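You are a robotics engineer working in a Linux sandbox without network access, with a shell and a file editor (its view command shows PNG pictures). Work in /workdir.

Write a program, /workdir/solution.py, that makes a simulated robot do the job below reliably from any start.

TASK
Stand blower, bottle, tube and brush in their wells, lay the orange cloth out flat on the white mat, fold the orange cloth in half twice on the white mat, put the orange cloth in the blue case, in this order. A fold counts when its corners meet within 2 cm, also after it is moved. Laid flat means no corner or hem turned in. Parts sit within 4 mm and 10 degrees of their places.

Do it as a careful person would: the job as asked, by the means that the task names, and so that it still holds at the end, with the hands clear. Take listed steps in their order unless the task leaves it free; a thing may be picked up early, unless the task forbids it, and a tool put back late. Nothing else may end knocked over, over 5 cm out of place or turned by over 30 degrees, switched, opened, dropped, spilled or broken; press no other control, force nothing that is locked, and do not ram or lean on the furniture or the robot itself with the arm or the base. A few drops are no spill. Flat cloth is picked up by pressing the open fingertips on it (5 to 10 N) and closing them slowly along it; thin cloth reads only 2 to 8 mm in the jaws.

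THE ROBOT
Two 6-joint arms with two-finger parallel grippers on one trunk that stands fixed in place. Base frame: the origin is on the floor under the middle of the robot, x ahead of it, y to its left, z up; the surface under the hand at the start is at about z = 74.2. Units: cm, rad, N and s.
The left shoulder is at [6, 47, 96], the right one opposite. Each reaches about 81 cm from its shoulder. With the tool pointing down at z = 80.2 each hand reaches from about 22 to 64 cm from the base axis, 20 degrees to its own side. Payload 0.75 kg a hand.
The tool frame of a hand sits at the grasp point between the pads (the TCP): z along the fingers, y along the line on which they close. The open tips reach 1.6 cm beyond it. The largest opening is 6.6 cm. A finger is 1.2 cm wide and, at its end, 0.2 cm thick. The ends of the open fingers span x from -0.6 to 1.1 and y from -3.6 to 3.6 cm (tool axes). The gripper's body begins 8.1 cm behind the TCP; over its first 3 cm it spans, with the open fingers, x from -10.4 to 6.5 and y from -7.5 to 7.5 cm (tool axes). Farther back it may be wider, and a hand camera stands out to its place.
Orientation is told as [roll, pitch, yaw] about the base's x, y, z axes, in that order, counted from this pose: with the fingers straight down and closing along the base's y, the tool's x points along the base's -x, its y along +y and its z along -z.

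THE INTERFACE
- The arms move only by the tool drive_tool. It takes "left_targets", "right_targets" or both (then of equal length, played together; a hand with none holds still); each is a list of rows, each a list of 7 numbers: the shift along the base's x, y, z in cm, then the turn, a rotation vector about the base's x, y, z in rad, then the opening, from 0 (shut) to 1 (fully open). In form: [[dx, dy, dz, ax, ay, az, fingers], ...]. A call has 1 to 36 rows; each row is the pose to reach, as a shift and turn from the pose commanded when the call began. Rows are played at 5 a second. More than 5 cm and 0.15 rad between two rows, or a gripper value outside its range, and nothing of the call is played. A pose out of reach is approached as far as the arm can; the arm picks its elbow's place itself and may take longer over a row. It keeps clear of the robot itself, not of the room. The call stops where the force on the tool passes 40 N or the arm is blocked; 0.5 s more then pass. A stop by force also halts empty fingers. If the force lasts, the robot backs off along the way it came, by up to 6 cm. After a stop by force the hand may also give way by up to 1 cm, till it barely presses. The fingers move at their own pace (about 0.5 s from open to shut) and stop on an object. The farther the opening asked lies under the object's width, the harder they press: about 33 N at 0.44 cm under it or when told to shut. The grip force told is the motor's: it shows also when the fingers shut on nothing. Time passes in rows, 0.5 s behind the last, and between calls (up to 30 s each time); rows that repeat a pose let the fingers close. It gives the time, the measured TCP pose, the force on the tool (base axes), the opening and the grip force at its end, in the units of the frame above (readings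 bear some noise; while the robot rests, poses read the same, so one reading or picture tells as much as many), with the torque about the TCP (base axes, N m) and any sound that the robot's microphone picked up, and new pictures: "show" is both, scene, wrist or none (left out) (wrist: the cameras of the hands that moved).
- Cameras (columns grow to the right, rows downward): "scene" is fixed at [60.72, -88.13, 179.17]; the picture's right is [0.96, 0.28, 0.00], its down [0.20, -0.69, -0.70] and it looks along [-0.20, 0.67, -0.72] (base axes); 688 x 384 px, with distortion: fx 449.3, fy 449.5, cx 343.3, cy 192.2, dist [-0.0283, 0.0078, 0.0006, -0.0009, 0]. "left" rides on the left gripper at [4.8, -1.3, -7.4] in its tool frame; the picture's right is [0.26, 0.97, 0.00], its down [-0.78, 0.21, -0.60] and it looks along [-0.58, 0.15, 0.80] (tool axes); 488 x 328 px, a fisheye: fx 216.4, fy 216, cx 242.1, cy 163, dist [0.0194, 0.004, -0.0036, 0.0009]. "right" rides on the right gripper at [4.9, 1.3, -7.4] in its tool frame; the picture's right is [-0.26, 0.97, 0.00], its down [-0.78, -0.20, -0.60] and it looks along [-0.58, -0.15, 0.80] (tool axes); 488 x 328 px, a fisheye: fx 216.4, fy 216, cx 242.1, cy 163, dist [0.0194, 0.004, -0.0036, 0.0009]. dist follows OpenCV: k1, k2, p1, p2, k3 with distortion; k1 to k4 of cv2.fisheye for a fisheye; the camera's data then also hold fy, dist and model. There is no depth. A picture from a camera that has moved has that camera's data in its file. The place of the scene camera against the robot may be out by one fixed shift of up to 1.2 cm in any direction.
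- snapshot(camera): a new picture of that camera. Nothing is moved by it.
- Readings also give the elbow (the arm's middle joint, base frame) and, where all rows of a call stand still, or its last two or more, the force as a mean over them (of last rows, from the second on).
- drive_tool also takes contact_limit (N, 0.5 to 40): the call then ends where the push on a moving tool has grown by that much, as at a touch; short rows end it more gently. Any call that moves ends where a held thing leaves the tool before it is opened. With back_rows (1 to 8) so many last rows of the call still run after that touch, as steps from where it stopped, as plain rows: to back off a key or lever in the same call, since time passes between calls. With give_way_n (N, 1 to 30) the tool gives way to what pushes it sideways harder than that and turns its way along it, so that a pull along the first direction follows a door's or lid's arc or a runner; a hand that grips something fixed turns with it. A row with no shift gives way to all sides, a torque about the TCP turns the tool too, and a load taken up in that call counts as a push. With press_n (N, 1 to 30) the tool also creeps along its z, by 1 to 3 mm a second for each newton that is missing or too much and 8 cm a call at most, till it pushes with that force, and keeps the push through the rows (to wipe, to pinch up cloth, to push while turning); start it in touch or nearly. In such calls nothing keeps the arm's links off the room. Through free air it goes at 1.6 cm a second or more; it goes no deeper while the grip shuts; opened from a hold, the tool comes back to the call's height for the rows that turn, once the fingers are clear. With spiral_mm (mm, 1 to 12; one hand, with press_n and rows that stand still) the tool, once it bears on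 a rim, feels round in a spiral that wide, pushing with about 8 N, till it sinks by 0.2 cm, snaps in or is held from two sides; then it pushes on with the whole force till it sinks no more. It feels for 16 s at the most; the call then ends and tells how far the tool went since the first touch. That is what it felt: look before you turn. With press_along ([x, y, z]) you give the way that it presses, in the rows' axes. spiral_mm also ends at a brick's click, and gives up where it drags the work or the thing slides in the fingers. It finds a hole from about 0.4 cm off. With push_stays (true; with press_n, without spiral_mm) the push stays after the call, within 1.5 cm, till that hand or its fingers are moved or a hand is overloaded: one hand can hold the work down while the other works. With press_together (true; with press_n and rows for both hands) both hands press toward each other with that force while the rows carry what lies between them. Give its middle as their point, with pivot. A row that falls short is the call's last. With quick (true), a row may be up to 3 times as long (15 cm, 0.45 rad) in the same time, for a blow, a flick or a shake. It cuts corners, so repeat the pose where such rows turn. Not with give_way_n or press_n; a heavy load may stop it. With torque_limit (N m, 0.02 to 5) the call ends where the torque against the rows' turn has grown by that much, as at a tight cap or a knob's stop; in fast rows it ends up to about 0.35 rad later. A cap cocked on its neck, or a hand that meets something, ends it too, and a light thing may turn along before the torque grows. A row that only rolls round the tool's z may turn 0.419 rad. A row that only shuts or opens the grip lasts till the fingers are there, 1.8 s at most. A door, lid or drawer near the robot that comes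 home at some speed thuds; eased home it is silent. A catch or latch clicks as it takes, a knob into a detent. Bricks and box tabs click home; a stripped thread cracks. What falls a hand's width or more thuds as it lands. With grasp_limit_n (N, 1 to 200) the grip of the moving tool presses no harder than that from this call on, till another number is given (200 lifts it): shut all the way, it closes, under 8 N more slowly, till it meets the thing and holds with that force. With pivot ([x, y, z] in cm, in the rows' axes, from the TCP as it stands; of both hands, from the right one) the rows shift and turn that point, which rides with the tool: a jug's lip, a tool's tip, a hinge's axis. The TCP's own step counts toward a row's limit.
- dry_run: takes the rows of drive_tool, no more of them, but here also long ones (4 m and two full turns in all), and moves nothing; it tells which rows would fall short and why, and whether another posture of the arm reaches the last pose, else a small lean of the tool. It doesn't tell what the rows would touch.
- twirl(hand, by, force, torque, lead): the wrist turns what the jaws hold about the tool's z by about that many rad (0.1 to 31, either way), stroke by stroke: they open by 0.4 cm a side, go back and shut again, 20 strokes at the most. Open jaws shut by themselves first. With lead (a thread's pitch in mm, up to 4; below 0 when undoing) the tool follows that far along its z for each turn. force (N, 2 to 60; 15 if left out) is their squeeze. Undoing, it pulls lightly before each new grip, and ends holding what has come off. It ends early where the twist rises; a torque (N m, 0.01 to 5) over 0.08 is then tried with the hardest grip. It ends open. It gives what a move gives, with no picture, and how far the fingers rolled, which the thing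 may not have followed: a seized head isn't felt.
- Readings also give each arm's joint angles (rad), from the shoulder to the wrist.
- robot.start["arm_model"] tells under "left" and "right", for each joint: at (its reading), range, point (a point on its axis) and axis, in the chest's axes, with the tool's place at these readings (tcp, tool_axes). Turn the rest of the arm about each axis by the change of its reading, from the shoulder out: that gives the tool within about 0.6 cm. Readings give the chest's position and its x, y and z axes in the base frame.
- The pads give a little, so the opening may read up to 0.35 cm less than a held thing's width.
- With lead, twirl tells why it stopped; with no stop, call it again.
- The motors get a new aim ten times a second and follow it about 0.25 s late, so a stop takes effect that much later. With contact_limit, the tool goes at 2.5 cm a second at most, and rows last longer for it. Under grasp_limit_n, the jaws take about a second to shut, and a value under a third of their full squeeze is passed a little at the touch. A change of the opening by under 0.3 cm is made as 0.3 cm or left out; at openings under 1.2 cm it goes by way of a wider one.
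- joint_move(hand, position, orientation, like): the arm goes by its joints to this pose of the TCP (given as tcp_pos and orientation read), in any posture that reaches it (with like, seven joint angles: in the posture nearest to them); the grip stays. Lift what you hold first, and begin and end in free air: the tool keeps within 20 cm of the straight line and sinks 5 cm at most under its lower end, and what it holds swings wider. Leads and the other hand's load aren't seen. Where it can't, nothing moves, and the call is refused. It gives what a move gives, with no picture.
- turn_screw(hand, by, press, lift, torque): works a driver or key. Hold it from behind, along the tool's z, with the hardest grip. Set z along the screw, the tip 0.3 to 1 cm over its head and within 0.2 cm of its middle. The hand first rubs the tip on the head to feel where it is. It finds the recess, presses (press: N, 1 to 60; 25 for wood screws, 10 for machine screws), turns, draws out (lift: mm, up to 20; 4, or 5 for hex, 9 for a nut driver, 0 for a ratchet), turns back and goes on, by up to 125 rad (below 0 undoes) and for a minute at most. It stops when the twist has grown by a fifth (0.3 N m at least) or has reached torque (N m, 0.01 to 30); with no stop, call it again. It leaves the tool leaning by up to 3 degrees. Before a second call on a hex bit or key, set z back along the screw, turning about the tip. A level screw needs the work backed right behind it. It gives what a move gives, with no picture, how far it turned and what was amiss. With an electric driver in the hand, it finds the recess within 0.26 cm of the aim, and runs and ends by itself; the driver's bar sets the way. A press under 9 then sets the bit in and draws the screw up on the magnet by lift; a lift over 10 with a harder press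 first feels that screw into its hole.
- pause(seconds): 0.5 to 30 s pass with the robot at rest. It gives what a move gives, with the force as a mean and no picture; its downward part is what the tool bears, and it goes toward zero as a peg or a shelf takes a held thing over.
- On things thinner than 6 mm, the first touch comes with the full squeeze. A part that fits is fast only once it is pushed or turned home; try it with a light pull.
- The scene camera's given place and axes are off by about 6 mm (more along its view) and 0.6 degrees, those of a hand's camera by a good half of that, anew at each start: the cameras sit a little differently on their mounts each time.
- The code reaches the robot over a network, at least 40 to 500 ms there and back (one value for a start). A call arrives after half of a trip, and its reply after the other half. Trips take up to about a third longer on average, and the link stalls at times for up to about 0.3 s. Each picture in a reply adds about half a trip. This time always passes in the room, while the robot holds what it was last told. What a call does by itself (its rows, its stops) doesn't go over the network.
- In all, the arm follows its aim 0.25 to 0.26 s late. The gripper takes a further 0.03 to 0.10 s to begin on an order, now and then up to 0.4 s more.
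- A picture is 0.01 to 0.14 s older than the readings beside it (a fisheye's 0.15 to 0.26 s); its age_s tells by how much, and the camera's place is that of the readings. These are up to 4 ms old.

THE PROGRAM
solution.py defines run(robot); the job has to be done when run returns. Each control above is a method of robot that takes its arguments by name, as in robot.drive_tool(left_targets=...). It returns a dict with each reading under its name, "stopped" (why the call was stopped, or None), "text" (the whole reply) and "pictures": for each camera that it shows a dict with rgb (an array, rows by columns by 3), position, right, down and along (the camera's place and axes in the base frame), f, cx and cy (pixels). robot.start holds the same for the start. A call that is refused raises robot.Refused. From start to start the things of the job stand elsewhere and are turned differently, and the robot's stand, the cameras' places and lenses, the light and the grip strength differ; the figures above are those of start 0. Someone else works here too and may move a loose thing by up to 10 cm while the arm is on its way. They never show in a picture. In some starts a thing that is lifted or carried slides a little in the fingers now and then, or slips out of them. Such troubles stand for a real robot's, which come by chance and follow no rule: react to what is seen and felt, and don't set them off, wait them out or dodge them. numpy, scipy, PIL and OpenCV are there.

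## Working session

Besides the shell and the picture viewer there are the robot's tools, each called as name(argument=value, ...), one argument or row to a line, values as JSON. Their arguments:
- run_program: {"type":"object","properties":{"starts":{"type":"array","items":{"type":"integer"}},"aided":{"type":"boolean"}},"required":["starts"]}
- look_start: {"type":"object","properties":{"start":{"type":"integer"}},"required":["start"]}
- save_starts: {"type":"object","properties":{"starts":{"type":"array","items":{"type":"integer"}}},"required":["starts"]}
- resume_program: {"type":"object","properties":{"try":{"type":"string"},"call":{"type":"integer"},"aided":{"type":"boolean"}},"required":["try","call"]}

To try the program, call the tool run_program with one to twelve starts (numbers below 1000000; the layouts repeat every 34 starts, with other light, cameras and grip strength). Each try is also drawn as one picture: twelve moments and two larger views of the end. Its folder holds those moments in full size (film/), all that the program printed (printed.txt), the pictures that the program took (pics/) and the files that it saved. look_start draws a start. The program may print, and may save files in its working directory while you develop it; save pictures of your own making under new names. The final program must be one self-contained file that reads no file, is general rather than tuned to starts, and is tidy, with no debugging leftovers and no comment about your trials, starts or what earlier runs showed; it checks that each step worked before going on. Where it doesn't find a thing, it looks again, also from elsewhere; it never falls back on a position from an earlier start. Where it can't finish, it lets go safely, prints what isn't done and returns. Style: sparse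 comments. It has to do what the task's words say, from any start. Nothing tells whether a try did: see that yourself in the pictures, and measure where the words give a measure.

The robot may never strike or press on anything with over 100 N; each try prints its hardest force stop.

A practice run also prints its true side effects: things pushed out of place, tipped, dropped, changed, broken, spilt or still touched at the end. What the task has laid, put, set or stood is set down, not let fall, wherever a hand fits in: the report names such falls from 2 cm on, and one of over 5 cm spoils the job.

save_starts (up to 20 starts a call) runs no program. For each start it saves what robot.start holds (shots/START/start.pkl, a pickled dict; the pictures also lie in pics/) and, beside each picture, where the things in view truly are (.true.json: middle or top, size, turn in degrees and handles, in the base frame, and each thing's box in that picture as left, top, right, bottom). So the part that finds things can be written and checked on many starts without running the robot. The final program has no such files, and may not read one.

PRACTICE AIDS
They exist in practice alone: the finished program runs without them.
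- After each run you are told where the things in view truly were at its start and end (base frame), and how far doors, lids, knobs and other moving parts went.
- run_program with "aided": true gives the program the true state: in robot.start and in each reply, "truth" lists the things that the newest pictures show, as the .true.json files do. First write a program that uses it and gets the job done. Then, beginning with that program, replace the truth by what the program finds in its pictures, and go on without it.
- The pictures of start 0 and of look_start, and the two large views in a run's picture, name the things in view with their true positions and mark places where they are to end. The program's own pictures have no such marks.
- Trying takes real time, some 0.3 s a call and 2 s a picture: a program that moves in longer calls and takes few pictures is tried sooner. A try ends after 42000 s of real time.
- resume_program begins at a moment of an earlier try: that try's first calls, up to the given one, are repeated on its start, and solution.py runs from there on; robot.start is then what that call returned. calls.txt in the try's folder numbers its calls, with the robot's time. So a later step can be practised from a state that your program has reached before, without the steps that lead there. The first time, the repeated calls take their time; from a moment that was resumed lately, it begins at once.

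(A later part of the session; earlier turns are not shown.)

```bash
cd /workdir && cat src/d_items.py src/f_cloth.py
```

```text
# ---------------------------------------------------------------- handling the items

PAD = np.array([0.26, 0.0, 0.6])
HAND_CORNERS = np.array([*itertools.product((-10.4, 6.5), (-7.5, 7.5), (-8.1, -20)), (7.5, 0, -6.5)])


class Lost(Trouble):
    """A thing is no longer where it was seen or held."""


def hand_gap(pose, opening, balls):
    """How near the hand comes to balls given as rows of (x, y, z, radius)."""
    x, y, z = ((balls[:, :3] - pose[0]) @ pose[1]).T
    back, out = TIP[2] - z, np.abs(y) - opening / 2
    finger = np.max([np.abs(x - 0.26) - 0.5 - 0.3 * np.clip(back, 0, 6), -out, 0.9 * (out - 0.3 - 0.45 * np.maximum(back, 0)), -back], 0)
    body = np.max([x - 6.5, -10.4 - x, np.abs(y) - 7.5, z + 8.1], 0)
    camera = norm(np.c_[x - 5.2, y / 1.5, z + 8.5]) - 3
    return np.min(np.min([finger, body, camera], 0) - balls[:, 3], initial=9.0)


class ItemHands(Cell):
    """Finds the items, brings them over to the right hand by way of the mat and stands them in their wells."""

    def __init__(self, robot):
        super().__init__(robot)
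        self.items, self.packed = kit(), []
        self.case = None
        self.heap = np.zeros((0, 4))
        self.held = None

    # -- looking

    def take_turn(self, arm):
        other = self.left if arm is self.right else self.right
        if norm(other.pose[0] - self.home(other)[0]) > 3:
            self.park(other)

    def rise(self, arm, z=89.0):
        p, R = arm.pose
        if p[2] < z - 0.5:
            self.go(arm, (at_height(p, z), R))

    def look_at(self, arm, target, height=27.0, swing=0.0):
        """A picture with the target well clear of the fingers."""
        yaw = bearing(target - arm.shoulder) + swing
        for back in np.arange(0.25, 1.6, 0.1):
            R = attitude(yaw, max(np.arctan(back) - 0.42, -0.15))
            pose = at_height(target - back * height * heading(yaw), TABLE_Z + height) - R @ arm.mount[0], R
            if arm.reaches(pose) and self.room(pose) > 1:
                self.take_turn(arm)
                self.rise(arm)
                self.go(arm, pose, grip=1.0, step=3.5, rest=2)
                return self.look(arm)
        return None

    def lookouts(self, last=None):
        """Pictures of the place where a thing was last, then of the whole table."""
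        places = [] if last is None else [(last, 27, 0.5), (last, 27, -0.5)]
        places += [(self.mat.point(x, y), 36, swing) for x, y, swing in (
            (12, 34, 0), (8, 24, 0.6), (12, 44, -0.6), (-10, 40, 0), (0, 0, 0), (0, -30, 0), (15, -15, 0.5), (-12, -48, 0))]
        for target, height, swing in places:
            view = self.look_at(min(self.arms, key=lambda arm: norm(target - arm.shoulder) + 14 * arm.side), target, height, swing)
            if view:
                yield view

    def note_heap(self, view):
        grid = Grid(self.mat.point(0, 30), (24, 30), 1.0)
        cloth = ndimage.binary_opening(likeness(grid.draw(view, view.colours(), TABLE_Z + 2))[..., ORANGE] > 0.5, np.ones((4, 4)))
        if cloth.sum() > 60:
            xy = grid.xy[::2, ::2][cloth[::2, ::2]]
            self.heap = np.c_[at_height(xy, TABLE_Z + 2), np.ones(len(xy))]

    def locate(self, item, fallen=False):
        """Finds the item, and on the way the others that stand about."""
        views = []
        for view in self.lookouts(item.foot):
            views = views[-1:] + [view]
            self.note_heap(view)
            found = [other for other in self.items if other not in self.packed
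                     and other.find(views, self.mat, (fallen and other is item) or not other.upright)]
            log("locate", item.name, [(o.name, o.foot, o.axis[2].round(1), round(o.share, 2)) for o in found])  #D
            if item in found and len(views) == 2:
                return
        if fallen:
            raise Trouble(f"the {item.name} is nowhere to be seen")
        self.locate(item, True)

    def see_case(self, view):
        """Keeps the case's place if the picture shows it well enough."""
        free = [item.name for item in self.items if item not in self.packed] or list(Case.WELLS)
        for guess in (lambda: self.case, lambda: Case.guess(view, self.mat)):
            case = guess()
            if case:
                share, case = case.matched(view, free)
                log("  case", case.place, round(share, 2))  #D
                if share > 0.6:
                    self.case = case
                    return True
        return False

    def locate_case(self):
        rough = self.case or Case.guess(self.scene(), self.mat)
        target = rough.point(Case.END - 3, 0, 0) if rough else self.mat.point(5, -30)
        for height, swing in ((24, 0), (34, 0.6), (34, -0.6)):
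            view = self.look_at(self.right, target, height, swing)
            if view and self.see_case(view):
                return
        raise Trouble("the case's wells are not to be seen")

    # -- planning

    def room(self, pose):
        """How far the hand's body keeps from the table and the walls."""
        corners = pose[0] + HAND_CORNERS @ pose[1].T
        x, y = self.mat.local(corners).T
        return min(FAR_WALL - x.max(), SIDE_WALL - y.max(), corners[:, 2].min() - Case.RIM + 1.5)

    def obstacles(self, but=None):
        return np.vstack([self.heap] + [item.spheres() for item in self.items if item is not but and item.foot is not None])

    @staticmethod
    def grasp_pose(item, foot, yaw, tilt):
        R = attitude(yaw, tilt)
        return foot + item.hold * UP - R @ PAD, R

    @staticmethod
    def stand_off(item, pose):
        p, R = pose
        return p + (item.top - item.hold + 3) * UP - (3 + 5 * norm(R[:2, 2])) * np.cross(R[:, 1], UP), R

    def approach(self, arm, item, foot, tilts, opening):
        """The clearest (yaw, tilt) at which the hand can hold the item standing at foot, or None."""
        balls, radial, options = self.obstacles(item), bearing(foot - arm.shoulder), []
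        for swing, tilt in itertools.product(np.linspace(-1.5, 1.5, 13), tilts):
            pose = self.grasp_pose(item, foot, radial + swing, tilt)
            if arm.reach(pose) < EASY_REACH + 0.8:
                above = self.stand_off(item, pose)
                gap = min(min(hand_gap((pose[0] + s * (above[0] - pose[0]), pose[1]), opening, balls) for s in (0, 0.3, 0.6, 1)),
                          self.room(pose) - 1)
                if gap > 0.7:
                    cost = 2 * abs(tilt) + 0.2 * abs(swing) + 1.5 * max(0, 1.8 - gap) + 0.2 * max(0, arm.reach(pose) - 55)
                    options.append((cost, radial + swing, tilt, pose, above))
        for _, yaw, tilt, pose, above in sorted(options, key=lambda option: option[0]):
            if arm.reaches(pose, above):
                return yaw, tilt
        return None

    def free_place(self, item, tilt, aside):
        """A place on the mat, with the left hand's yaw there: out of the way, or where the right hand can take the item."""
        places = [self.mat.point(x, y) for x in np.arange(-16.5, 12, 1.5) for y in np.arange(-16.5, 17, 1.5)]
        balls = self.obstacles(item)

        def cost(foot):
            left = self.left.reach(self.grasp_pose(item, foot, bearing(foot - self.left.shoulder), tilt))
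            right = 0 if aside else norm((foot - self.right.shoulder)[:2])
            crowding = max(0, 15 - np.min(norm((balls[:, :3] - foot)[:, :2]), initial=15)) + max(0, 8 - self.case.gap(foot))
            return max(0, left - 55) + max(0, right - 53) + crowding + 0.2 * norm(foot - self.mat.point(-6, 14 if aside else -4))

        for foot in sorted(places, key=cost)[:40]:
            way = self.approach(self.left, item, foot, [tilt], self.opening_for(item))
            if way:
                return foot, way[0]
        raise Trouble(f"there is no room on the mat for the {item.name}")

    def way_to_well(self, item):
        """How the right hand takes the item so that it can also stand it in its well, or None."""
        for tilt in np.arange(0, 0.75, 0.1):
            way = self.approach(self.right, item, item.foot, [tilt], self.opening_for(item))
            if way and self.approach(self.right, item, self.case.well(item), [tilt], item.width + 0.9):
                return way
        return None

    @staticmethod
    def opening_for(item):
        return min(FULL_OPEN, item.width + 2.2)

    # -- holding

    def close_on(self, arm, item):
        width = 2 * item.radius(item.hold)
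        self.fingers({arm: min(1.0, (width + 0.5) / FULL_OPEN)})
        self.fingers({arm: 0.0}, rows=1, grasp_limit_n=item.squeeze)
        self.fingers({arm: 0.0}, rows=1)
        p, R = arm.pose
        foot, axis = (item.foot - p) @ R, item.axis @ R
        self.held = foot * [1, 0, 1], unit(axis * [1, 0, 1])
        log("  closed", arm.opening, self.reading[arm.name + "_grasp_force"], foot, axis)  #D

    def inspect(self, arm, item):
        """Measures how the item lies in the fingers; gives the picture."""
        view = self.look(arm)
        p, R = view.tool
        foot, axis = p + R @ self.held[0], R @ self.held[1]
        zero = np.zeros(3)
        freedom = np.array([np.r_[0.8 * axis, zero], np.r_[0.15 * np.cross(axis, R[:, 1]), zero], np.r_[0.04 * R[:, 1], zero],
                            np.r_[zero, 0.08 * R[:, 1]]])
        squash = np.eye(3) - np.outer(R[:, 1], R[:, 1]) * np.clip(1 - (view.opening + 0.36) / item.width, 0, 0.3)
        shares, foot, axis = item.match([view], foot, axis, freedom, (16, 8, 3, 1.5), squash)
        log("  held", view.opening, shares, (foot - p) @ R - self.held[0], axis @ R - self.held[1], tr(self, item, foot))  #D
        if view.opening < item.radius(item.hold):
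            item.foot = at_height(foot, TABLE_Z)
            raise Lost(f"the {item.name} is not in the hand")
        foot, axis = (foot - p) @ R, axis @ R
        if shares[0] > 0.3 and (norm(foot - self.held[0]) > 0.3 or norm(axis - self.held[1]) > 0.045):
            self.held = foot, axis
        return view

    def pick(self, arm, item, yaw, tilt):
        self.take_turn(arm)
        self.rise(arm)
        above = self.stand_off(item, self.grasp_pose(item, item.foot, yaw, tilt))
        self.go(arm, (at_height(above[0], max(above[0][2], 89)), above[1]), above, grip=1.0, step=3, rest=2)
        view, expected = self.look(arm), item.foot
        if not item.find([view], self.mat) or norm(item.foot - expected) > 1.0:
            raise Lost(f"the {item.name} is not where it was")
        log("  before", item.foot - expected, round(item.share, 2), tr(self, item, item.foot))  #D
        pose, opening = self.grasp_pose(item, item.foot, yaw, tilt), self.opening_for(item)
        self.fingers({arm: opening / FULL_OPEN}, rows=1)
        if self.go(arm, (pose[0] + 2.5 * UP, pose[1]), pose, step=1.5, contact_limit=14):
            raise Lost(f"something is in the way to the {item.name}")
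        shares, foot, _ = item.match([self.look(arm)], item.foot, UP, 0.3 * np.eye(6)[:2])
        log("  around", foot - item.foot, shares, tr(self, item, foot), arm.pose[0] - pose[0])  #D
        if shares[0] < 0.15:
            raise Lost(f"the {item.name} is not between the fingers")
        item.foot = foot
        self.settle({arm: self.grasp_pose(item, foot, yaw, tilt)}, 0.08, 3)
        self.close_on(arm, item)

    def holding_pose(self, foot, yaw):
        """The pose at which the held item stands upright with its foot there."""
        in_hand, axis = self.held
        R = attitude(yaw, np.arctan2(-axis[0], -axis[2]))
        return foot - R @ in_hand, R

    def carry(self, arm, item, foot, yaw, lowest):
        """Takes the item to above foot, no higher than what stands in the way needs."""
        start, balls = arm.pose, self.obstacles(item)
        goal, level = self.holding_pose(foot, yaw), (start[0] + start[1] @ self.held[0])[2]
        turn = rotvec(goal[1] @ start[1].T)
        for z in np.arange(lowest, TABLE_Z + 15, 1.5):
            ends = start[0] + (z - level) * UP, goal[0] + (z - foot[2]) * UP
            poses = [(ends[0] + s * (ends[1] - ends[0]), rot(s * turn) @ start[1]) for s in np.linspace(0.08, 0.92, 22)]
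            feet = np.array([p + R @ self.held[0] for p, R in poses])
            beside = norm(feet[:, None, :2] - balls[:, :2]) - item.width / 2
            if (np.min(np.maximum(beside, z - balls[:, 2]) - balls[:, 3], initial=9) > 1.5
                    and min(hand_gap(pose, arm.opening, balls) for pose in poses) > 1.2):
                break
        log("  carry at", z, foot, yaw)  #D
        self.go(arm, (ends[0], start[1]), step=1.5)
        self.inspect(arm, item)
        self.go(arm, (ends[1], goal[1]), step=2, rest=2)

    def let_go(self, arm, item, opening):
        self.fingers({arm: min(1.0, (arm.opening + 0.7) / FULL_OPEN)}, rows=1)
        self.fingers({arm: min(1.0, opening / FULL_OPEN)}, rows=1, grasp_limit_n=200)
        self.held, (p, R) = None, arm.pose
        self.go(arm, (p + 2.5 * UP, R), self.stand_off(item, (p, R)), step=1.5)

    def set_down(self, arm, item, foot, yaw):
        self.inspect(arm, item)
        self.go(arm, self.holding_pose(foot + 0.8 * UP, yaw), step=1.5, rest=2)
        self.inspect(arm, item)
        self.go(arm, self.holding_pose(foot - 0.15 * UP, yaw), step=0.4, contact_limit=8)
        p, R = arm.pose
        log("  set", p + R @ self.held[0] - foot, arm.force, tr(self, item, foot))  #D
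        item.foot, item.axis = foot, UP
        self.let_go(arm, item, self.opening_for(item))

    def insert(self, item):
        arm = self.right
        tilt = np.arctan2(-self.held[1][0], -self.held[1][2])
        for attempt in range(7):
            well = self.case.well(item)
            way = self.approach(arm, item, well, [tilt], item.width + 0.9)
            if not way:
                raise Trouble(f"the {item.name}'s well is out of reach")
            yaw, rim = way[0], at_height(well, Case.FOAM)
            if norm((arm.pose[0] - self.holding_pose(rim, yaw)[0])[:2]) > 2:
                self.carry(arm, item, rim + heading(yaw), yaw, Case.RIM + 3)
            else:
                self.go(arm, self.holding_pose(rim + 3.4 * UP + heading(yaw), yaw), step=1.5, rest=2)
            if not self.see_case(self.inspect(arm, item)):
                self.go(arm, (arm.pose[0] + 10 * UP, arm.pose[1]), rest=2)
                self.see_case(self.inspect(arm, item))
                continue
            if norm(self.case.well(item) - well) > 1.0:
                continue
            well = self.case.well(item)
            rim = at_height(well, Case.FOAM)
            self.go(arm, self.holding_pose(rim + 1.6 * UP, yaw), self.holding_pose(rim + 0.6 * UP, yaw), step=0.8, rest=2)
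            self.inspect(arm, item)
            self.settle({arm: self.holding_pose(rim + 0.4 * UP, yaw)}, 0.05, 4)
            p, R = arm.pose
            log("  over", p + R @ self.held[0] - rim, tr(self, item, p + R @ self.held[0]), arm.force)  #D
            stopped = self.go(arm, self.holding_pose(rim - 0.8 * UP, yaw), step=0.3, contact_limit=7)
            p, R = arm.pose
            log("  in", stopped, p + R @ self.held[0] - rim, arm.force)  #D
            self.inspect(arm, item)
            if (p + R @ self.held[0])[2] < Case.FOAM - 0.35:
                stopped = self.go(arm, self.holding_pose(well - 0.1 * UP, yaw), step=0.5, contact_limit=10)
                p, R = arm.pose
                log("  home", stopped, p + R @ self.held[0] - well, arm.force)  #D
                item.foot, item.axis = well, UP
                return self.let_go(arm, item, item.width + 0.9)
        raise Trouble(f"the {item.name} does not go into its well")

    def in_well(self, item, view):
        well = self.case.well(item)
        shares, foot, axis = item.match([view], well, UP, np.diag([0.3, 0.3, 0.5, 0.03, 0.03, 0.01]))
        log("  in well", shares, foot - well, axis, tr(self, item, well))  #D
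        return shares[0] > 0.2 and norm((foot - well)[:2]) < 0.6 and foot[2] < Case.FLOOR + 0.8

    def fetch(self, item):
        """The left hand brings the item to the mat; what hems it in is set aside first."""
        for _ in self.items:
            others = [other for other in self.items if other not in self.packed and other.foot is not None and other.upright]
            for thing in sorted(others, key=lambda other: norm(other.foot - item.foot)):
                way = self.approach(self.left, thing, thing.foot, np.arange(0, 1.05, 0.1), self.opening_for(thing))
                if way:
                    foot, yaw = self.free_place(thing, way[1], thing is not item)
                    log(thing.name, "left", way, foot, yaw)  #D
                    self.pick(self.left, thing, *way)
                    self.carry(self.left, thing, foot, yaw, MAT_Z + 2)
                    self.set_down(self.left, thing, foot, yaw)
                    if thing is item:
                        return
                    break
        raise Trouble(f"the {item.name} is out of reach")

    def pack(self, item):
        fallen = False
        for _ in range(10):
            try:
                self.locate(item, fallen)
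                if not item.upright:
                    raise Trouble("fallen")
                way = self.way_to_well(item)
                log(item.name, "way", way, self.reading["t"])  #D
                if not way:
                    self.fetch(item)
                    way = self.way_to_well(item)
                    log(item.name, "way", way, self.reading["t"])  #D
                self.pick(self.right, item, *way)
                self.insert(item)
                self.fingers({self.right: 1.0}, rows=1)
                if self.in_well(item, self.look(self.right)):
                    return self.packed.append(item)
            except Lost as lost:
                log("LOST", lost)  #D
                self.held, fallen = None, True
                self.fingers({arm: max(arm.grip, 0.5) for arm in self.arms}, grasp_limit_n=200)
        raise Trouble(f"the {item.name} is not in its well")


# ---------------------------------------------------------------- handling cloth

class ClothHands(ItemHands):
    press, squeeze = 4, 12

    def bear_down(self, rows, **options):
        """Plays rows of (shift, opening) while the fingertips press on the table."""
        targets = {arm.name + "_targets": [[*map(float, shift), 0.0, 0.0, 0.0, float(grip)] for shift, grip in steps]
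                   for arm, steps in rows.items()}
        self.call("drive_tool", **targets, press_n=self.press, press_along=[0, 0, -1], **options)
        for arm, steps in rows.items():
            arm.grip = steps[-1][1]

    def touch_down(self, places, width, leans=None):
        """Presses the open fingertips, both bearing alike, on places given as (point, bearing of closing)."""
        poses = {arm: arm.level_hand(at_height(point, MAT_Z), closing, (leans or {}).get(arm, np.zeros(3)))
                 for arm, (point, closing) in places.items()}
        if None in poses.values():
            raise OutOfReach("the cloth lies too far out")
        tips = {arm: p + R @ TIP for arm, (p, R) in poses.items()}
        axes = {arm: R for arm, (_, R) in poses.items()}
        for attempt in range(3):
            def above(arm, height):
                return tips[arm] + height * UP - axes[arm] @ TIP, axes[arm]

            self.move({arm: [above(arm, 3.0 if attempt else 5.0)] for arm in places}, dict.fromkeys(places, width / FULL_OPEN), step=3)
            self.move({arm: [above(arm, 0.5)] for arm in places}, step=1.2)
            for _ in range(5):
                before = {arm: arm.tip[2] for arm in places}
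                self.bear_down({arm: [(np.zeros(3), arm.grip)] * 4 for arm in places})
                if all(before[arm] - arm.tip[2] < 0.04 or arm.force[2] > self.press + 1.5 for arm in places):
                    break
            miss = {arm: (arm.tip - at_height(places[arm][0], arm.tip[2])) for arm in places}
            log("  down", *[np.r_[miss[a][:2], slope(a), a.tip[2], a.force[2]] for a in places])  #D
            if all(abs(arm.slope) < 0.011 and norm(miss[arm]) < 0.4 for arm in places):
                return
            for arm in places:
                tips[arm] = tips[arm] - 0.8 * miss[arm]
                axes[arm] = rot(0.8 * arm.slope * np.cross(UP, axes[arm][:, 1])) @ axes[arm]

    def pinch(self, places, width, leans=None):
        self.touch_down(places, width, leans)
        self.bear_down({arm: [(np.zeros(3), arm.grip * s) for s in np.r_[np.linspace(1, 0, 7)[1:], 0]] for arm in places},
                       grasp_limit_n=self.squeeze)
        log("  pinched", [(a.opening, self.reading[a.name + "_grasp_force"]) for a in places], self.reading["t"], ct(self))  #D
        return all(arm.opening > 0.07 for arm in places)
```

```bash
cd /workdir && cat dev.py e13.py e8.py show.sh
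```

```text
import pickle, time, os, glob
np.set_printoptions(suppress=True, linewidth=200, precision=2)
def state_of(c):
    d={k:v for k,v in c.__dict__.items() if k not in ('robot','left','right','arms','reading')}
    a=[{k:v for k,v in arm.__dict__.items() if k not in ('rig','sightings','finger_edges')} for arm in c.arms]
    return d,a,{k:v for k,v in c.reading.items() if k!='pictures'}
class U(pickle.Unpickler):
    def find_class(self,m,n):
        return globals()[n] if n in globals() and isinstance(globals()[n],type) else super().find_class(m,n)
def plain(o):
    if isinstance(o,dict): return {k:plain(v) for k,v in o.items()}
    if isinstance(o,(list,tuple)): return type(o)(plain(v) for v in o)
    if type(o).__module__==__name__: return {'__cls':type(o).__name__,**plain(o.__dict__)}
    return o
def unplain(o):
    if isinstance(o,dict):
        d={k:unplain(v) for k,v in o.items()}
        if '__cls' in d:
            x=object.__new__(globals()[d.pop('__cls')]); x.__dict__.update(d); return x
        return d
    if isinstance(o,(list,tuple)): return type(o)(unplain(v) for v in o)
    return o
def dump(o,name): pickle.dump(plain(o),open(name+'.pkl','wb'))
def load(name): return unplain(pickle.load(open(name if name.endswith('.pkl') else name+'.pkl','rb')))
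def checkpoint(c,name):
    dump(state_of(c),name); print('CHECKPOINT',name,'t',c.reading['t'],flush=True)
def restore(cls,robot,name):
    d,a,rd=load(name)
    c=object.__new__(cls); c.__dict__.update(d); c.robot=robot
    c.reading={**rd,**(robot.start if robot else {})}
    c.arms=[]
    for x in a:
        arm=object.__new__(Arm); arm.__dict__.update(x); arm.rig=c; arm.sightings=[]; arm.finger_edges=None; c.arms.append(arm)
    c.arms=tuple(c.arms); c.left,c.right=c.arms
    return c
def truth(c,name):
    return next((t for t in c.reading.get('truth',[]) if name in t['name']),None)
def sheet(ims,name,cols=3,scale=1):
    ims=[np.nan_to_num(i).clip(0,255).astype(np.uint8) for i in ims]
    ims=[cv2.cvtColor(i,8) if i.ndim==2 else i for i in ims]
    H=max(i.shape[0] for i in ims); W=max(i.shape[1] for i in ims)
    ims=[cv2.copyMakeBorder(i,0,H-i.shape[0],0,W-i.shape[1],0) for i in ims]
    while len(ims)%cols: ims.append(ims[0]*0)
    im=np.vstack([np.hstack(ims[i:i+cols]) for i in range(0,len(ims),cols)])
    if scale!=1: im=cv2.resize(im,None,fx=scale,fy=scale,interpolation=cv2.INTER_AREA if scale<1 else cv2.INTER_CUBIC)
    cv2.imwrite(name,im[:,:,::-1])
def log(*a):
    print(*[str(x).replace('np.float64','').replace('array','') if not isinstance(x,float) else round(x,2) for x in a],file=open('log.txt','a'),flush=True)
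def ct(c):
    t=truth(c,'cloth')
    return t and f"own {t['own_corners']} open {t['lies_open']} top {t['top_z']}"
class Exp:
    def __init__(s,robot,name):
        s.c=c=restore(Job if 'Job' in globals() else ClothHands,robot,name); s.ims=[]; s.t=time.time()
        for a in c.arms: a.grip=1.0 if a.opening>6.3 else 0.0 if a.opening<1 else a.opening/6.6
    def snap(s,*a,tag=''):
        c=s.c
        for x in a:
            v=c.scene() if x is None else c.look(x); im=v.rgb
            if x is None:
                u=v.project(c.mat.point(0,0,12)).astype(int); x0=int(np.clip(u[0]-122,0,688-244)); y0=int(np.clip(u[1]-82,0,384-164))
                im=cv2.resize(im[y0:y0+164,x0:x0+244],None,fx=2,fy=2,interpolation=cv2.INTER_CUBIC)
            im=im.copy(); cv2.putText(im,f'{len(s.ims)} {tag}',(5,20),0,.6,(255,255,0),2); s.ims.append(im)
        log(len(s.ims)-1,tag,c.reading['t'],round(time.time()-s.t),ct(c),c.left.opening,c.right.opening)
        sheet(s.ims,'sheet.png',4,.8)
        return v
    def own(s): return np.array(truth(s.c,'cloth')['own_corners'])
def pinch(c,goals,width=4.0,force=4,z=MAT_Z,hover=6,rows=6):
    def at(a,h):
        p,R=goals[a]; return at_height(p,z+h)-R@TIP,R
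    c.move({a:[at(a,hover)] for a in goals},{a:width/6.6 for a in goals})
    c.move({a:[at(a,0.8)] for a in goals},step=1.5); c.settle({a:at(a,0.8) for a in goals},.2,1)
    for a in goals:
        for k in range(4):
            z0=a.tip[2]
            r=c.call('drive_tool',**{a.name+'_targets':[[0]*6+[a.grip]]*5},press_n=force,press_along=[0,0,-1])
            log('  pressed',a.tip,r[a.name+'_contact_force'],r['stopped'],r['t'])
            if z0-a.tip[2]<0.08 and k or a.tip[2]<z+.35: break
        r=c.call('drive_tool',**{a.name+'_targets':[[0]*6+[float(g)] for g in np.r_[np.linspace(a.grip,0,rows+1)[1:],0]]},press_n=force,press_along=[0,0,-1])
        a.grip=0; a.play[1:3]=1
        log('  closed',a.tip,r[a.name+'_contact_force'],r['stopped'],a.opening,r['t'],ct(c))
def held(c,x,z,half,turn,y=0):
    # turn: +45deg = far corner bisector, 0 = along x, -45deg = near corner bisector
    return {a:(c.mat.point(x,y+a.side*half,z),(0 if a.side>0 else np.pi)+a.side*turn) for a in c.arms}
def run2(c,*ws,**k): return c.trace({a:[w[a] for w in ws] for a in c.arms},**k)
def forces(c): return c.reading['left_contact_force'],c.reading['right_contact_force']
def lay(e,near=-15.5):
    c=e.c; L,R=c.arms
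    c.move({a:[(a.pose[0]+6*UP,a.pose[1])] for a in c.arms})
    h=min(10,norm(L.tip-R.tip)/2)
    run2(c,held(c,-2,22,h,.2),held(c,0,33,9.5,0))
    run2(c,held(c,0,33,10.7,0),step=.4)
    r=run2(c,held(c,0,33,16,0),contact_limit=5,step=.4)
    d=norm(L.tip-R.tip); log('stretch',r,d,forces(c)); h=d/2-.5
    run2(c,held(c,6,33,h,0)); e.snap(None); log(forces(c))
    r=run2(c,held(c,near+30,30,h,0),held(c,near+27,25.5,h,0),held(c,near+14,13,h,-.2),held(c,near+3,3,h,-.7),held(c,near,.8,h,-.78),step=2)
    log(r,forces(c),L.tip,R.tip); e.snap(None,L,R)
    c.fingers({L:.3,R:.3},3); e.snap(L,R)
    run2(c,held(c,near-3,.8,h+3,-.78),held(c,near-3,8,h+3,-.78),step=1)
    c.move({a:[(c.mat.point(-10,a.side*14,24),attitude(-a.side*.9,-.1))] for a in c.arms},{L:1,R:1}); e.snap(None,L,R)
def reach_pinch(c,a,p,yaw):
    for t in np.arange(0,.9,.1):
        A=attitude(yaw,t)
        if a.inverse(at_height(p,MAT_Z-.5)-A@TIP+1.5*heading(yaw),A) is not None: log('tilt',t); return p,A
def pinch2(c,goals,force=4,z=MAT_Z,rows=7,keep=1.0):
    # goals: arm -> (outer finger point, outward bearing, closing bearing, width)
    def at(a,h):
        p,out,cl,w=goals[a]; return at_height(p-keep*w/2*heading(out),z+h),cl
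    def pose(a,h):
        p,cl=at(a,h); yaw=cl-np.pi/2
        for t in np.arange(0,.9,.05):
            A=attitude(yaw,t); wr=at(a,0)[0]-A@TIP-20*A[:,2]
            if norm(wr-a.shoulder)<EASY_REACH: break
        return p-A@TIP,A
    c.move({a:[pose(a,6)] for a in goals},{a:goals[a][3]/6.6 for a in goals})
    c.move({a:[pose(a,0.8)] for a in goals},step=1.5); c.settle({a:pose(a,0.8) for a in goals},.15,2)
    log(' aim',[a.tip-at(a,.8)[0] for a in goals])
    for k in range(4):
        z0={a:a.tip[2] for a in goals}
        r=c.call('drive_tool',**{a.name+'_targets':[[0]*6+[a.grip]]*5 for a in goals},press_n=force,press_along=[0,0,-1])
        log('  pressed',[a.tip-at(a,0)[0] for a in goals],forces(c),r['stopped'],r['t'])
        if all(z0[a]-a.tip[2]<0.08 and k or a.tip[2]<z+.35 for a in goals): break
    r=c.call('drive_tool',**{a.name+'_targets':[[*map(float,-keep*s*goals[a][3]/2*heading(goals[a][1])),0,0,0,float(a.grip*(1-s))] for s in np.r_[np.linspace(0,1,rows+1)[1:],1]] for a in goals},press_n=force,press_along=[0,0,-1])
    for a in goals: a.grip=0; a.play[1:3]=1
    log('  closed',[a.tip for a in goals],forces(c),r['stopped'],[a.opening for a in goals],r['t'],ct(c))
def overview(e,tag=''):
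    c=e.c
    c.move({a:[(c.mat.point(-10,a.side*15,24),attitude(-a.side*.9,-.1))] for a in c.arms},{a:1 for a in c.arms}); e.snap(None,*c.arms,tag=tag)
def slope(a): return np.degrees(a.pose[1][2,1])
def press(c,arms,rows,force):
    return c.call('drive_tool',**{a.name+'_targets':rows[a] for a in arms},press_n=force,press_along=[0,0,-1])
def pinch3(c,a,p,cl,w,force=4,bias=0,fix=True,rows=7):
    def pose(h):
        A=attitude(cl-np.pi/2); A=rot(A[:,0]*-np.radians(bias))@A; return at_height(p,MAT_Z+h)-A@TIP,A
    c.go(a,pose(4),grip=w/6.6); c.go(a,pose(.8),step=1.5); s=[slope(a)]
    for k in range(4):
        z0=a.tip[2]; press(c,[a],{a:[[0]*6+[a.grip]]*4},force); s.append(slope(a))
        if z0-a.tip[2]<0.08 and k or a.tip[2]<MAT_Z+.35: break
    for k in range(3 if fix else 0):
        if abs(slope(a)-bias)<.25: break
        R=a.pose[1]; turn=R[:,0]*np.radians(slope(a)-bias)*np.sign(-R[2,2]); shift=R@TIP-rot(turn)@R@TIP
        press(c,[a],{a:[[*map(float,shift),*map(float,turn),a.grip]]*3},force); s.append(slope(a))
    o0=np.array(truth(c,'cloth')['own_corners']); t0=c.reading['t']; z=a.tip[2]; f=c.reading[a.name+'_contact_force']; tq=c.reading[a.name+'_torque']
    r=press(c,[a],{a:[[0]*6+[float(a.grip*(1-s))] for s in np.r_[np.linspace(0,1,rows+1)[1:],1]]},force); a.grip=0; a.play[1:3]=1
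    o1=np.array(truth(c,'cloth')['own_corners'])
    log(a.name,'w',w,'F',force,'slopes',np.array(s),round(slope(a),2),'z',round(z,2),f,tq,'OPEN',a.opening,'dt',round(r['t']-t0,1),'moved',((o1-o0)@heading(cl)))
def unpinch(c,a,w,force=3):
    press(c,[a],{a:[[0]*6+[float(w/6.6*s)] for s in np.r_[np.linspace(0,1,5)[1:],1]]},force); a.grip=w/6.6
    c.go(a,(a.pose[0]+4*UP,a.pose[1]))
def tr(c,item,foot):
    t=truth(c,item.name)
    if not t or not hasattr(c,'off'): return ''
    return f"T{(np.array(t['centre'])+c.off-foot-UP*item.top/2)} {t['tilt']}"
import traceback
def record(cls,robot,body):
    c=cls(robot) if isinstance(cls,type) else cls; c0=Rig.look; shots=[]
    def look(self,arm):
        v=c0(self,arm); v.truth=self.reading.get('truth'); v.t=self.reading['t']; shots.append(v); return v
    Rig.look=look
    call0=Rig.call; n=[0]
    def call(self,tool,**k):
        r=call0(self,tool,**k); n[0]+=1
        m=truth(self,'mat')
        if m and self.mat is not None and hasattr(self,'calibrated') and not hasattr(self,'off'): self.off=self.mat.centre-m['top']
        if r.get('stopped') and 'contact_limit' not in k: log('STOP',n[0],r['stopped'])
        return r
    Rig.call=call; Rig.ncalls=n
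    try: body(c)
    except Exception as ex:
        log('FAILED',c.reading['t'],traceback.format_exc()[-600:]); print('FAILED',repr(ex))
    dump(shots,'shots')
def overlay(v,it,f,axis=UP,h=None,size=380):
    R=axes_about(axis); P,O,C=it.outline((v.p-f)@R); P=f+P@R.T; ok,px,n=v.edges(P,O@R.T,C,3); uv=v.project(P)
    m=(uv.max(0)+uv.min(0))/2; h=h or max(25,np.ptp(uv,axis=0).max()*.6); S=size/2/h
    im=cv2.warpAffine(v.rgb,np.array([[S,0,-S*(m[0]-h)],[0,S,-S*(m[1]-h)]],float),(size,size),flags=cv2.INTER_CUBIC)
    for u,o,p in zip(uv,ok,px):
        cv2.circle(im,tuple(map(int,(u-m+h)*S)),1,(0,0,255) if o else (255,0,0),-1)
        if o: cv2.circle(im,tuple(map(int,(p-m+h)*S)),1,(255,255,0),-1)
    return im
def run(robot):
    def body(c):
        c.calibrate(); c.calibrated=1; c.locate_case()
        for it in c.items:
            c.pack(it); log('PACKED',it.name,c.reading['t'],c.ncalls)
        c.park(*c.arms); checkpoint(c,'packed'); log('calls',c.ncalls)
    record(ItemHands,robot,body)
def run(robot):
    e=Exp(robot,'/workdir/cal13'); c=e.c; L,R=c.arms; M=c.mat; H=np.pi/2
    c.press=9; c.squeeze=200; o=e.own(); mid=np.r_[32.8,3.5,0]
    leans={R:np.array([.58,0,0])}
    c.move({L:[L.hand(at_height(mid+[13,6,0],88),H)],R:[R.hand(at_height(mid+[0,-6,0],88),3*H,leans[R])]})
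    ok=c.pinch({L:(mid+[13.2,0,0],H),R:(mid+[4,0,0],3*H)},4.5,leans); e.snap(None,L,R,tag='pinched')
    if not ok: return
    xl,xr=M.local(L.tip)[0]-.1,M.local(R.tip)[0]+.1; y0=M.local(R.tip)[1]
    def go(*ws,**k): log(c.trace({L:[(M.point(xl,y,z),H) for y,z in ws],R:[(M.point(xr,y,z),3*H) for y,z in ws]},leans=leans,**k))
    go((y0,16),(-7,16),step=1.2); e.snap(None,tag='top')
    go((-3,13),(5,4),(8.5,1.2),step=1.2); e.snap(None,tag='down')
    c.fingers({L:.35,R:.35},1,grasp_limit_n=200)
    go((12,1.5),(12,7),step=1); e.snap(R,tag='up')
    c.move({a:[(a.pose[0]+[0,a.side*8,6],a.pose[1])] for a in c.arms})
    overview(e)
cd /workdir; d=$(ls -d runs/* | tail -1); echo $d; cat $d/log.txt; cp $d/sheet.png v/a.png; tail -1 $d/calls.txt
```

View /workdir/start0/pics/000_scene.png

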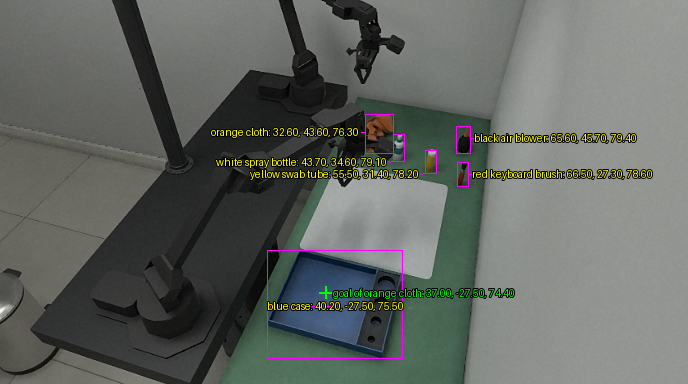

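```bash
cd /workdir && ls runs shots | head -80; ls runs/027_start13; cat shots/13/*scene.true.json 2>/dev/null || find shots/13 -name "*.true.json" | head -1 | xargs cat; for f in e2 e3 e4 e5 e6 e7 e9; do echo "## $f"; cat $f.py; done
```

```text
runs:
003_start0
004_start0
004_start11
004_start9
005_start0
005_start11
006_start13
007_start13
008_start13
009_start13
010_start13
011_start13
012_start13
013_start13
014_start13
015_start13
016_start13
017_start13
018_start13
019_start13
020_start13
021_start13
022_start13
023_start13
024_start13
025_start0
025_start1
025_start10
025_start11
025_start2
025_start3
025_start4
025_start5
025_start6
025_start7
025_start8
025_start9
026_start13
026_start3
026_start9
027_start13
027_start18
027_start3
027_start31
027_start32
027_start9

shots:
0
1
10
11
12
13
14
15
16
17
18
19
2
20
21
22
23
24
25
26
27
28
29
3
30
31
32
33
4
5
6
calls.txt
film
film.png
log.txt
packed.pkl
pics
printed.txt
shots.pkl
solution.py
{"time_s": 0.0, "things": [{"name": "black air blower", "centre": [54.8, 41.6, 79.4], "size": [4.5, 4.5, 10.8], "yaw": -17.0, "tilt": 0, "foot_top_z": [74.0, 84.8], "box": [430, 100, 444, 125]}, {"name": "white spray bottle", "centre": [64.8, 50.7, 79.1], "size": [3.5, 3.5, 10.2], "yaw": -159.0, "tilt": 0, "foot_top_z": [74.0, 84.2], "box": [462, 92, 477, 118]}, {"name": "yellow swab tube", "centre": [63.3, 37.9, 78.2], "size": [2.6, 2.6, 8.4], "yaw": -23.0, "tilt": 0, "foot_top_z": [74.0, 82.4], "box": [451, 116, 465, 138]}, {"name": "red keyboard brush", "centre": [70.7, 20.0, 78.6], "size": [1.7, 1.7, 9.2], "yaw": -93.0, "tilt": 0, "foot_top_z": [74.0, 83.2], "box": [462, 158, 476, 179]}, {"name": "orange cloth", "centre": [35.5, 33.6, 76.4], "corners": [[41.8, 43.3, 74.3], [38.2, 47.8, 74.1], [32.4, 28.4, 75.6], [39.5, 26.9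, 74.1]], "top_z": 81.8, "own_corners": [[31.5, 32.4, 74.1], [39.5, 26.9, 74.1], [30.8, 36.2, 74.3], [38.2, 47.8, 74.1]], "lies_open": 0.23, "box": [368, 100, 406, 135]}, {"name": "white mat", "top": [48.5, 1.0, 74.2], "size": [39.0, 39.0], "yaw": -90.0}, {"name": "blue case", "top": [42.0, -32.5, 74.4], "size": [22.4, 22.4], "yaw": -90.0}, {"name": "blue case", "centre": [45.2, -32.5, 75.5], "size": [23.0, 29.5, 3.0], "yaw": -90.0, "tilt": 0, "foot_top_z": [74.0, 77.0], "box": [259, 227, 396, 352]}]}## e2
def run(robot):
    c=Cell(robot); t=time.time()
    cl=np.array(truth(c,'cloth')['centre'])
    c.calibrate(); L,R=c.arms
    log(len(L.finger_edges[1]),len(R.finger_edges[1]),L.errors[13:],R.errors[13:])
    checkpoint(c,'cal'); log('real',time.time()-t); t=time.time()
    ims=[]
    def snap(*a):
        for x in a:
            v=c.scene() if x is None else c.look(x); ims.append(v.rgb)
        log(c.reading['t'],round(time.time()-t),ct(c),L.opening,R.opening)
    A=attitude(0,0,0)
    c.go(L,(at_height(cl,92),A)); snap(L)
    log(c.go(L,(at_height(cl,76.3),A),contact_limit=6),L.tip); snap(L)
    c.fingers({L:0},rows=5); snap(L)
    c.go(L,(at_height(cl,110),A)); snap(None)
    p=c.mat.point(-8,8,36)
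    c.go(L,c.radial(L,p,.5)); 
    c.go(R,(c.mat.point(-12,-18,15),attitude(1.0,.6))); snap(None,R,L)
    c.park(R)
    c.go(L,c.radial(L,c.mat.point(-8,-2,18),.4),c.radial(L,c.mat.point(-2,16,4),.4)); snap(None)
    c.fingers({L:1}); c.go(L,(c.mat.point(-8,12,26),attitude(-.9,-.1))); snap(L)
    sheet(ims,'sheet.png',3,.8)
## e3
def run(robot):
    e=Exp(robot,'/workdir/cal13'); c=e.c; L,R=c.arms; M=c.mat
    e.snap(R); o=e.own(); cen=np.array(truth(c,'cloth')['centre'])
    k=o[1]; out=unit((k-cen)*[1,1,0])
    yaw=bearing(out)+np.pi/2; yaw=wrap(yaw-.9,np.pi)+.9; log(yaw,out)
    pinch(c,{R:(k-1.2*out,attitude(yaw))},4.5); e.snap(R,tag='pinched')
    def both(x,z,half,tilt,yaw=.6):
        out={}
        for a in c.arms:
            A=attitude(-a.side*yaw,tilt); out[a]=(M.point(x,a.side*half,z)-A@TIP,A)
        return out
    def run2(*ws,**k): return c.move({a:[w[a] for w in ws] for a in c.arms},**k)
    c.move({R:[(R.pose[0]+8*UP,R.pose[1])],L:[(L.pose[0]+8*UP,L.pose[1])]})
    run2(both(-8,25,12,.5),both(0,35,13,.9)); e.snap(None,L,R)
    run2(both(8,34,14,1.1)); e.snap(None)
    log(c.reading['left_contact_force'],c.reading['right_contact_force'])
    run2(both(14,31,14,1.1),both(12,28,14,1.1),both(8,26,14,1.0),both(-2,16,14,.8)); e.snap(None)
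    run2(both(-14,4,14,.7),both(-16,1.2,14,.7)); e.snap(None,L,R)
    c.fingers({L:.5,R:.5},3)
    run2(both(-18,4,16,.6),both(-18,22,14,0),); c.fingers({L:1,R:1},1); e.snap(None,L,R)
## e4
def run(robot):
    e=Exp(robot,'/workdir/cal13'); c=e.c; L,R=c.arms; M=c.mat
    lay(e)
    o=e.own(); far=o[np.argsort(o[:,0])[2:]]; far=far[np.argsort(-far[:,1])]
    g={a:reach_pinch(c,a,k-1.2*heading(a.side*np.pi/4),-a.side*np.pi/4) for a,k in zip(c.arms,far)}
    pinch(c,g,4.5); e.snap(L,R,tag='pinched')
    lay(e)
## e5
def run(robot):
    e=Exp(robot,'/workdir/cal13'); c=e.c; L,R=c.arms; M=c.mat
    o=e.own(); far=o[np.argsort(o[:,0])[2:]]; far=far[np.argsort(-far[:,1])]
    W={L:3.0,R:2.2}; q=np.pi/4
    g={a:(k-1.2*heading(a.side*q),a.side*q,(0 if a.side>0 else np.pi)+a.side*q,W[a]) for a,k in zip(c.arms,far)}
    pinch2(c,g); e.snap(L,R,tag='pinched')
    route={}
    for a,k in zip(c.arms,far):
        s=a.tip; end=at_height(k+[-29.7,0,0]-(1.2+W[a])*heading(a.side*3*q),MAT_Z+1.0)
        route[a]=[(s+(end-s)*(1-np.cos(t))/2+UP*9*np.sin(t),(0 if a.side>0 else np.pi)+a.side*q*np.cos(t)) for t in np.linspace(0,np.pi,13)[1:]]
    c.trace({a:route[a][:6] for a in c.arms},step=1.5); e.snap(L,R,tag='top')
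    c.trace({a:route[a][6:] for a in c.arms},step=1.5); log(L.tip,R.tip,forces(c)); e.snap(L,R,tag='down')
    c.fingers({L:.5,R:.5},3); e.snap(L,R,tag='open')
    c.move({a:[(a.pose[0]+4*UP,a.pose[1])] for a in c.arms},step=1); e.snap(L,R,tag='up')
    overview(e)
## e6
def run(robot):
    e=Exp(robot,'/workdir/cal13'); c=e.c; L,R=c.arms; M=c.mat
    o=e.own(); far=o[np.argsort(o[:,0])[2:]]; far=far[np.argsort(-far[:,1])]
    g={a:(k+[-14.8,-a.side*2,0],(0 if a.side>0 else np.pi)) for a,k in zip(c.arms,far)}
    if not c.pinch(g,4): return
    e.snap(L,R,tag='pinched')
    h=norm(L.tip-R.tip)/2-.2; x=M.local((L.tip+R.tip)/2)[0]
    run2(c,held(c,x,17,h,0),held(c,0,16.5,h,0),step=1.5); e.snap(None,L,tag='top')
    run2(c,held(c,-4,13,h,0),held(c,-12,4,h,0),held(c,-15.5,1,h,0),step=1.5); log(L.tip,R.tip,forces(c)); e.snap(None,L,tag='down')
    c.fingers({L:.3,R:.3},3)
    run2(c,held(c,-19.5,1,h,0),held(c,-19.5,6,h,0),step=1); e.snap(L,tag='up')
    overview(e)
    c.park(L)
    o=e.own(); mid=o.mean(0)+[-7.3,0,0]
    if not c.pinch({R:(mid,np.pi/2)},4.5): return
    e.snap(R,tag='pinched')
    x=M.local(R.tip)[0]; y=M.local(R.tip)[1]
    c.trace({R:[(M.point(x,y,17),np.pi/2)]},step=1.5); e.snap(None,R,tag='top')
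    c.trace({R:[(M.point(x,y-4,13),np.pi/2),(M.point(x,y-12,4),np.pi/2),(M.point(x,y-15,1.2),np.pi/2)]},step=1.5); e.snap(R,tag='down')
    c.fingers({R:.35},3)
    c.trace({R:[(M.point(x,y-18,1.3),np.pi/2),(M.point(x,y-18,7),np.pi/2)]},step=1); e.snap(R,tag='up')
    overview(e)
## e7
def run(robot):
    e=Exp(robot,'/workdir/cal13'); c=e.c; L,R=c.arms; M=c.mat
    c.park(R)
    spots=[(-11,10),(-5,12),(1,12),(-12,5),(-6,7),(-1,8),(-11,1)]
    T=[(4,4,.4),(4,4,-.8),(4,12,1),(4,12,-1.5),(6,4,-.2),(6,8,.6),(3,4,-.2)]
    for (x,y),(w,f,b) in zip(spots,T):
        pinch3(c,L,M.point(x,y),0,w,f,b,False); unpinch(c,L,w+.3)
    c.park(L)
    for (x,y),(w,f,b) in zip(spots,[(4,4,0),(4,4,.6),(4,4,-.6),(4,20,1.5),(6,4,0),(5,8,-.8),(3,4,0)]):
        pinch3(c,R,M.point(x,1-y),np.pi,w,f,b,False); unpinch(c,R,w+.3)
    overview(e)
## e9
def run(robot):
    e=Exp(robot,'/workdir/cal13'); c=e.c; L,R=c.arms; M=c.mat; H=np.pi/2
    c.park(L)
    for (x,y),t,f in [((37,6),.45,4),((37.5,-5),0,4),((37,.5),.45,9)]:
        c.press=f; o=e.own()
        c.pinch({R:(np.array([x,y,0]),H)},4.5,{R:np.array([t,0,0])}); log('moved',(e.own()-o)[:,:2].ravel())
        e.snap(R); o=e.own(); p=R.pose
        c.go(R,(p[0]+4*UP,p[1]),step=1); log('lifted',(e.own()-o)[:,:2].ravel(),R.opening); e.snap(R)
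        c.go(R,(p[0]+.3*UP,p[1]),step=1)
        c.bear_down({R:[(np.zeros(3),0)]*3}); c.bear_down({R:[(np.zeros(3),s*5/6.6) for s in np.r_[np.linspace(0,1,6)[1:],1]]})
        c.go(R,(p[0]+5*UP,p[1])); e.snap(R)
```

```bash
cd /workdir && cat > t.py <<'E'
from lib import *
import json
ims=[]
for s in range(12):
    V=load(f'runs/025_start{s}/views'); d,a,rd=load(f'runs/025_start{s}/cal')
    T={t['name']:t for t in json.load(open(glob.glob(f'shots/{s}/pics/*scene.true.json')[0]))['things']}
    off=d['mat'].centre-T['white mat']['top']
    v=V['heap']; v=v[0] if isinstance(v,(list,tuple)) else v; v.hidden=None
    cl=T['orange cloth']; g=Grid(np.array(cl['centre'])+off,(13,17),0.08)
    im=np.nan_to_num(g.draw(v,v.colours(.3),74.5)).copy()*1.3
    for i,k in enumerate(cl['own_corners']):
        u=g.cell(v.on_plane(v.project(np.array(k)+off),74.5))[::-1].astype(int); cv2.circle(im,tuple(map(int,u)),5,(0,255,255),1); cv2.putText(im,str(i),tuple(map(int,u+5)),0,.5,(0,255,255),1)
    ims.append(im[::-1,::-1]); print(s,v.p-d['mat'].centre,np.array(cl['centre'])-T['white mat']['top'],cl['top_z'])
sheet(ims,'v/a.png',4,1)
E
python3 t.py
```

```text
0 [-14.77  36.55  31.52] [-10.9  37.6   2.1] 81.2
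1 [-15.06  35.24  32.13] [-11.   34.3   1.8] 82.1
2 [-17.08  37.14  31.99] [-11.9  36.9   1.9] 80.1
3 [-15.88  30.3   32.69] [-12.1  29.8   1.5] 79.2
4 [-15.04  32.58  31.73] [-11.3  32.5   2.2] 81.2
5 [-14.45  37.5   32.33] [-9.  37.6  1.8] 79.7
6 [-15.45  33.66  32.62] [-13.1  33.2   2. ] 80.2
7 [-14.3   33.22  31.54] [-11.7  33.    2.1] 80.2
8 [-19.11  38.46  32.44] [-14.6  38.9   2.1] 80.7
9 [-16.54  35.48  31.45] [-14.   36.3   1.7] 79.4
10 [-13.52  38.49  32.87] [-9.5 38.9  2.5] 81.6
11 [-17.02  32.65  32.78] [-12.9  32.3   1.8] 82.2
```

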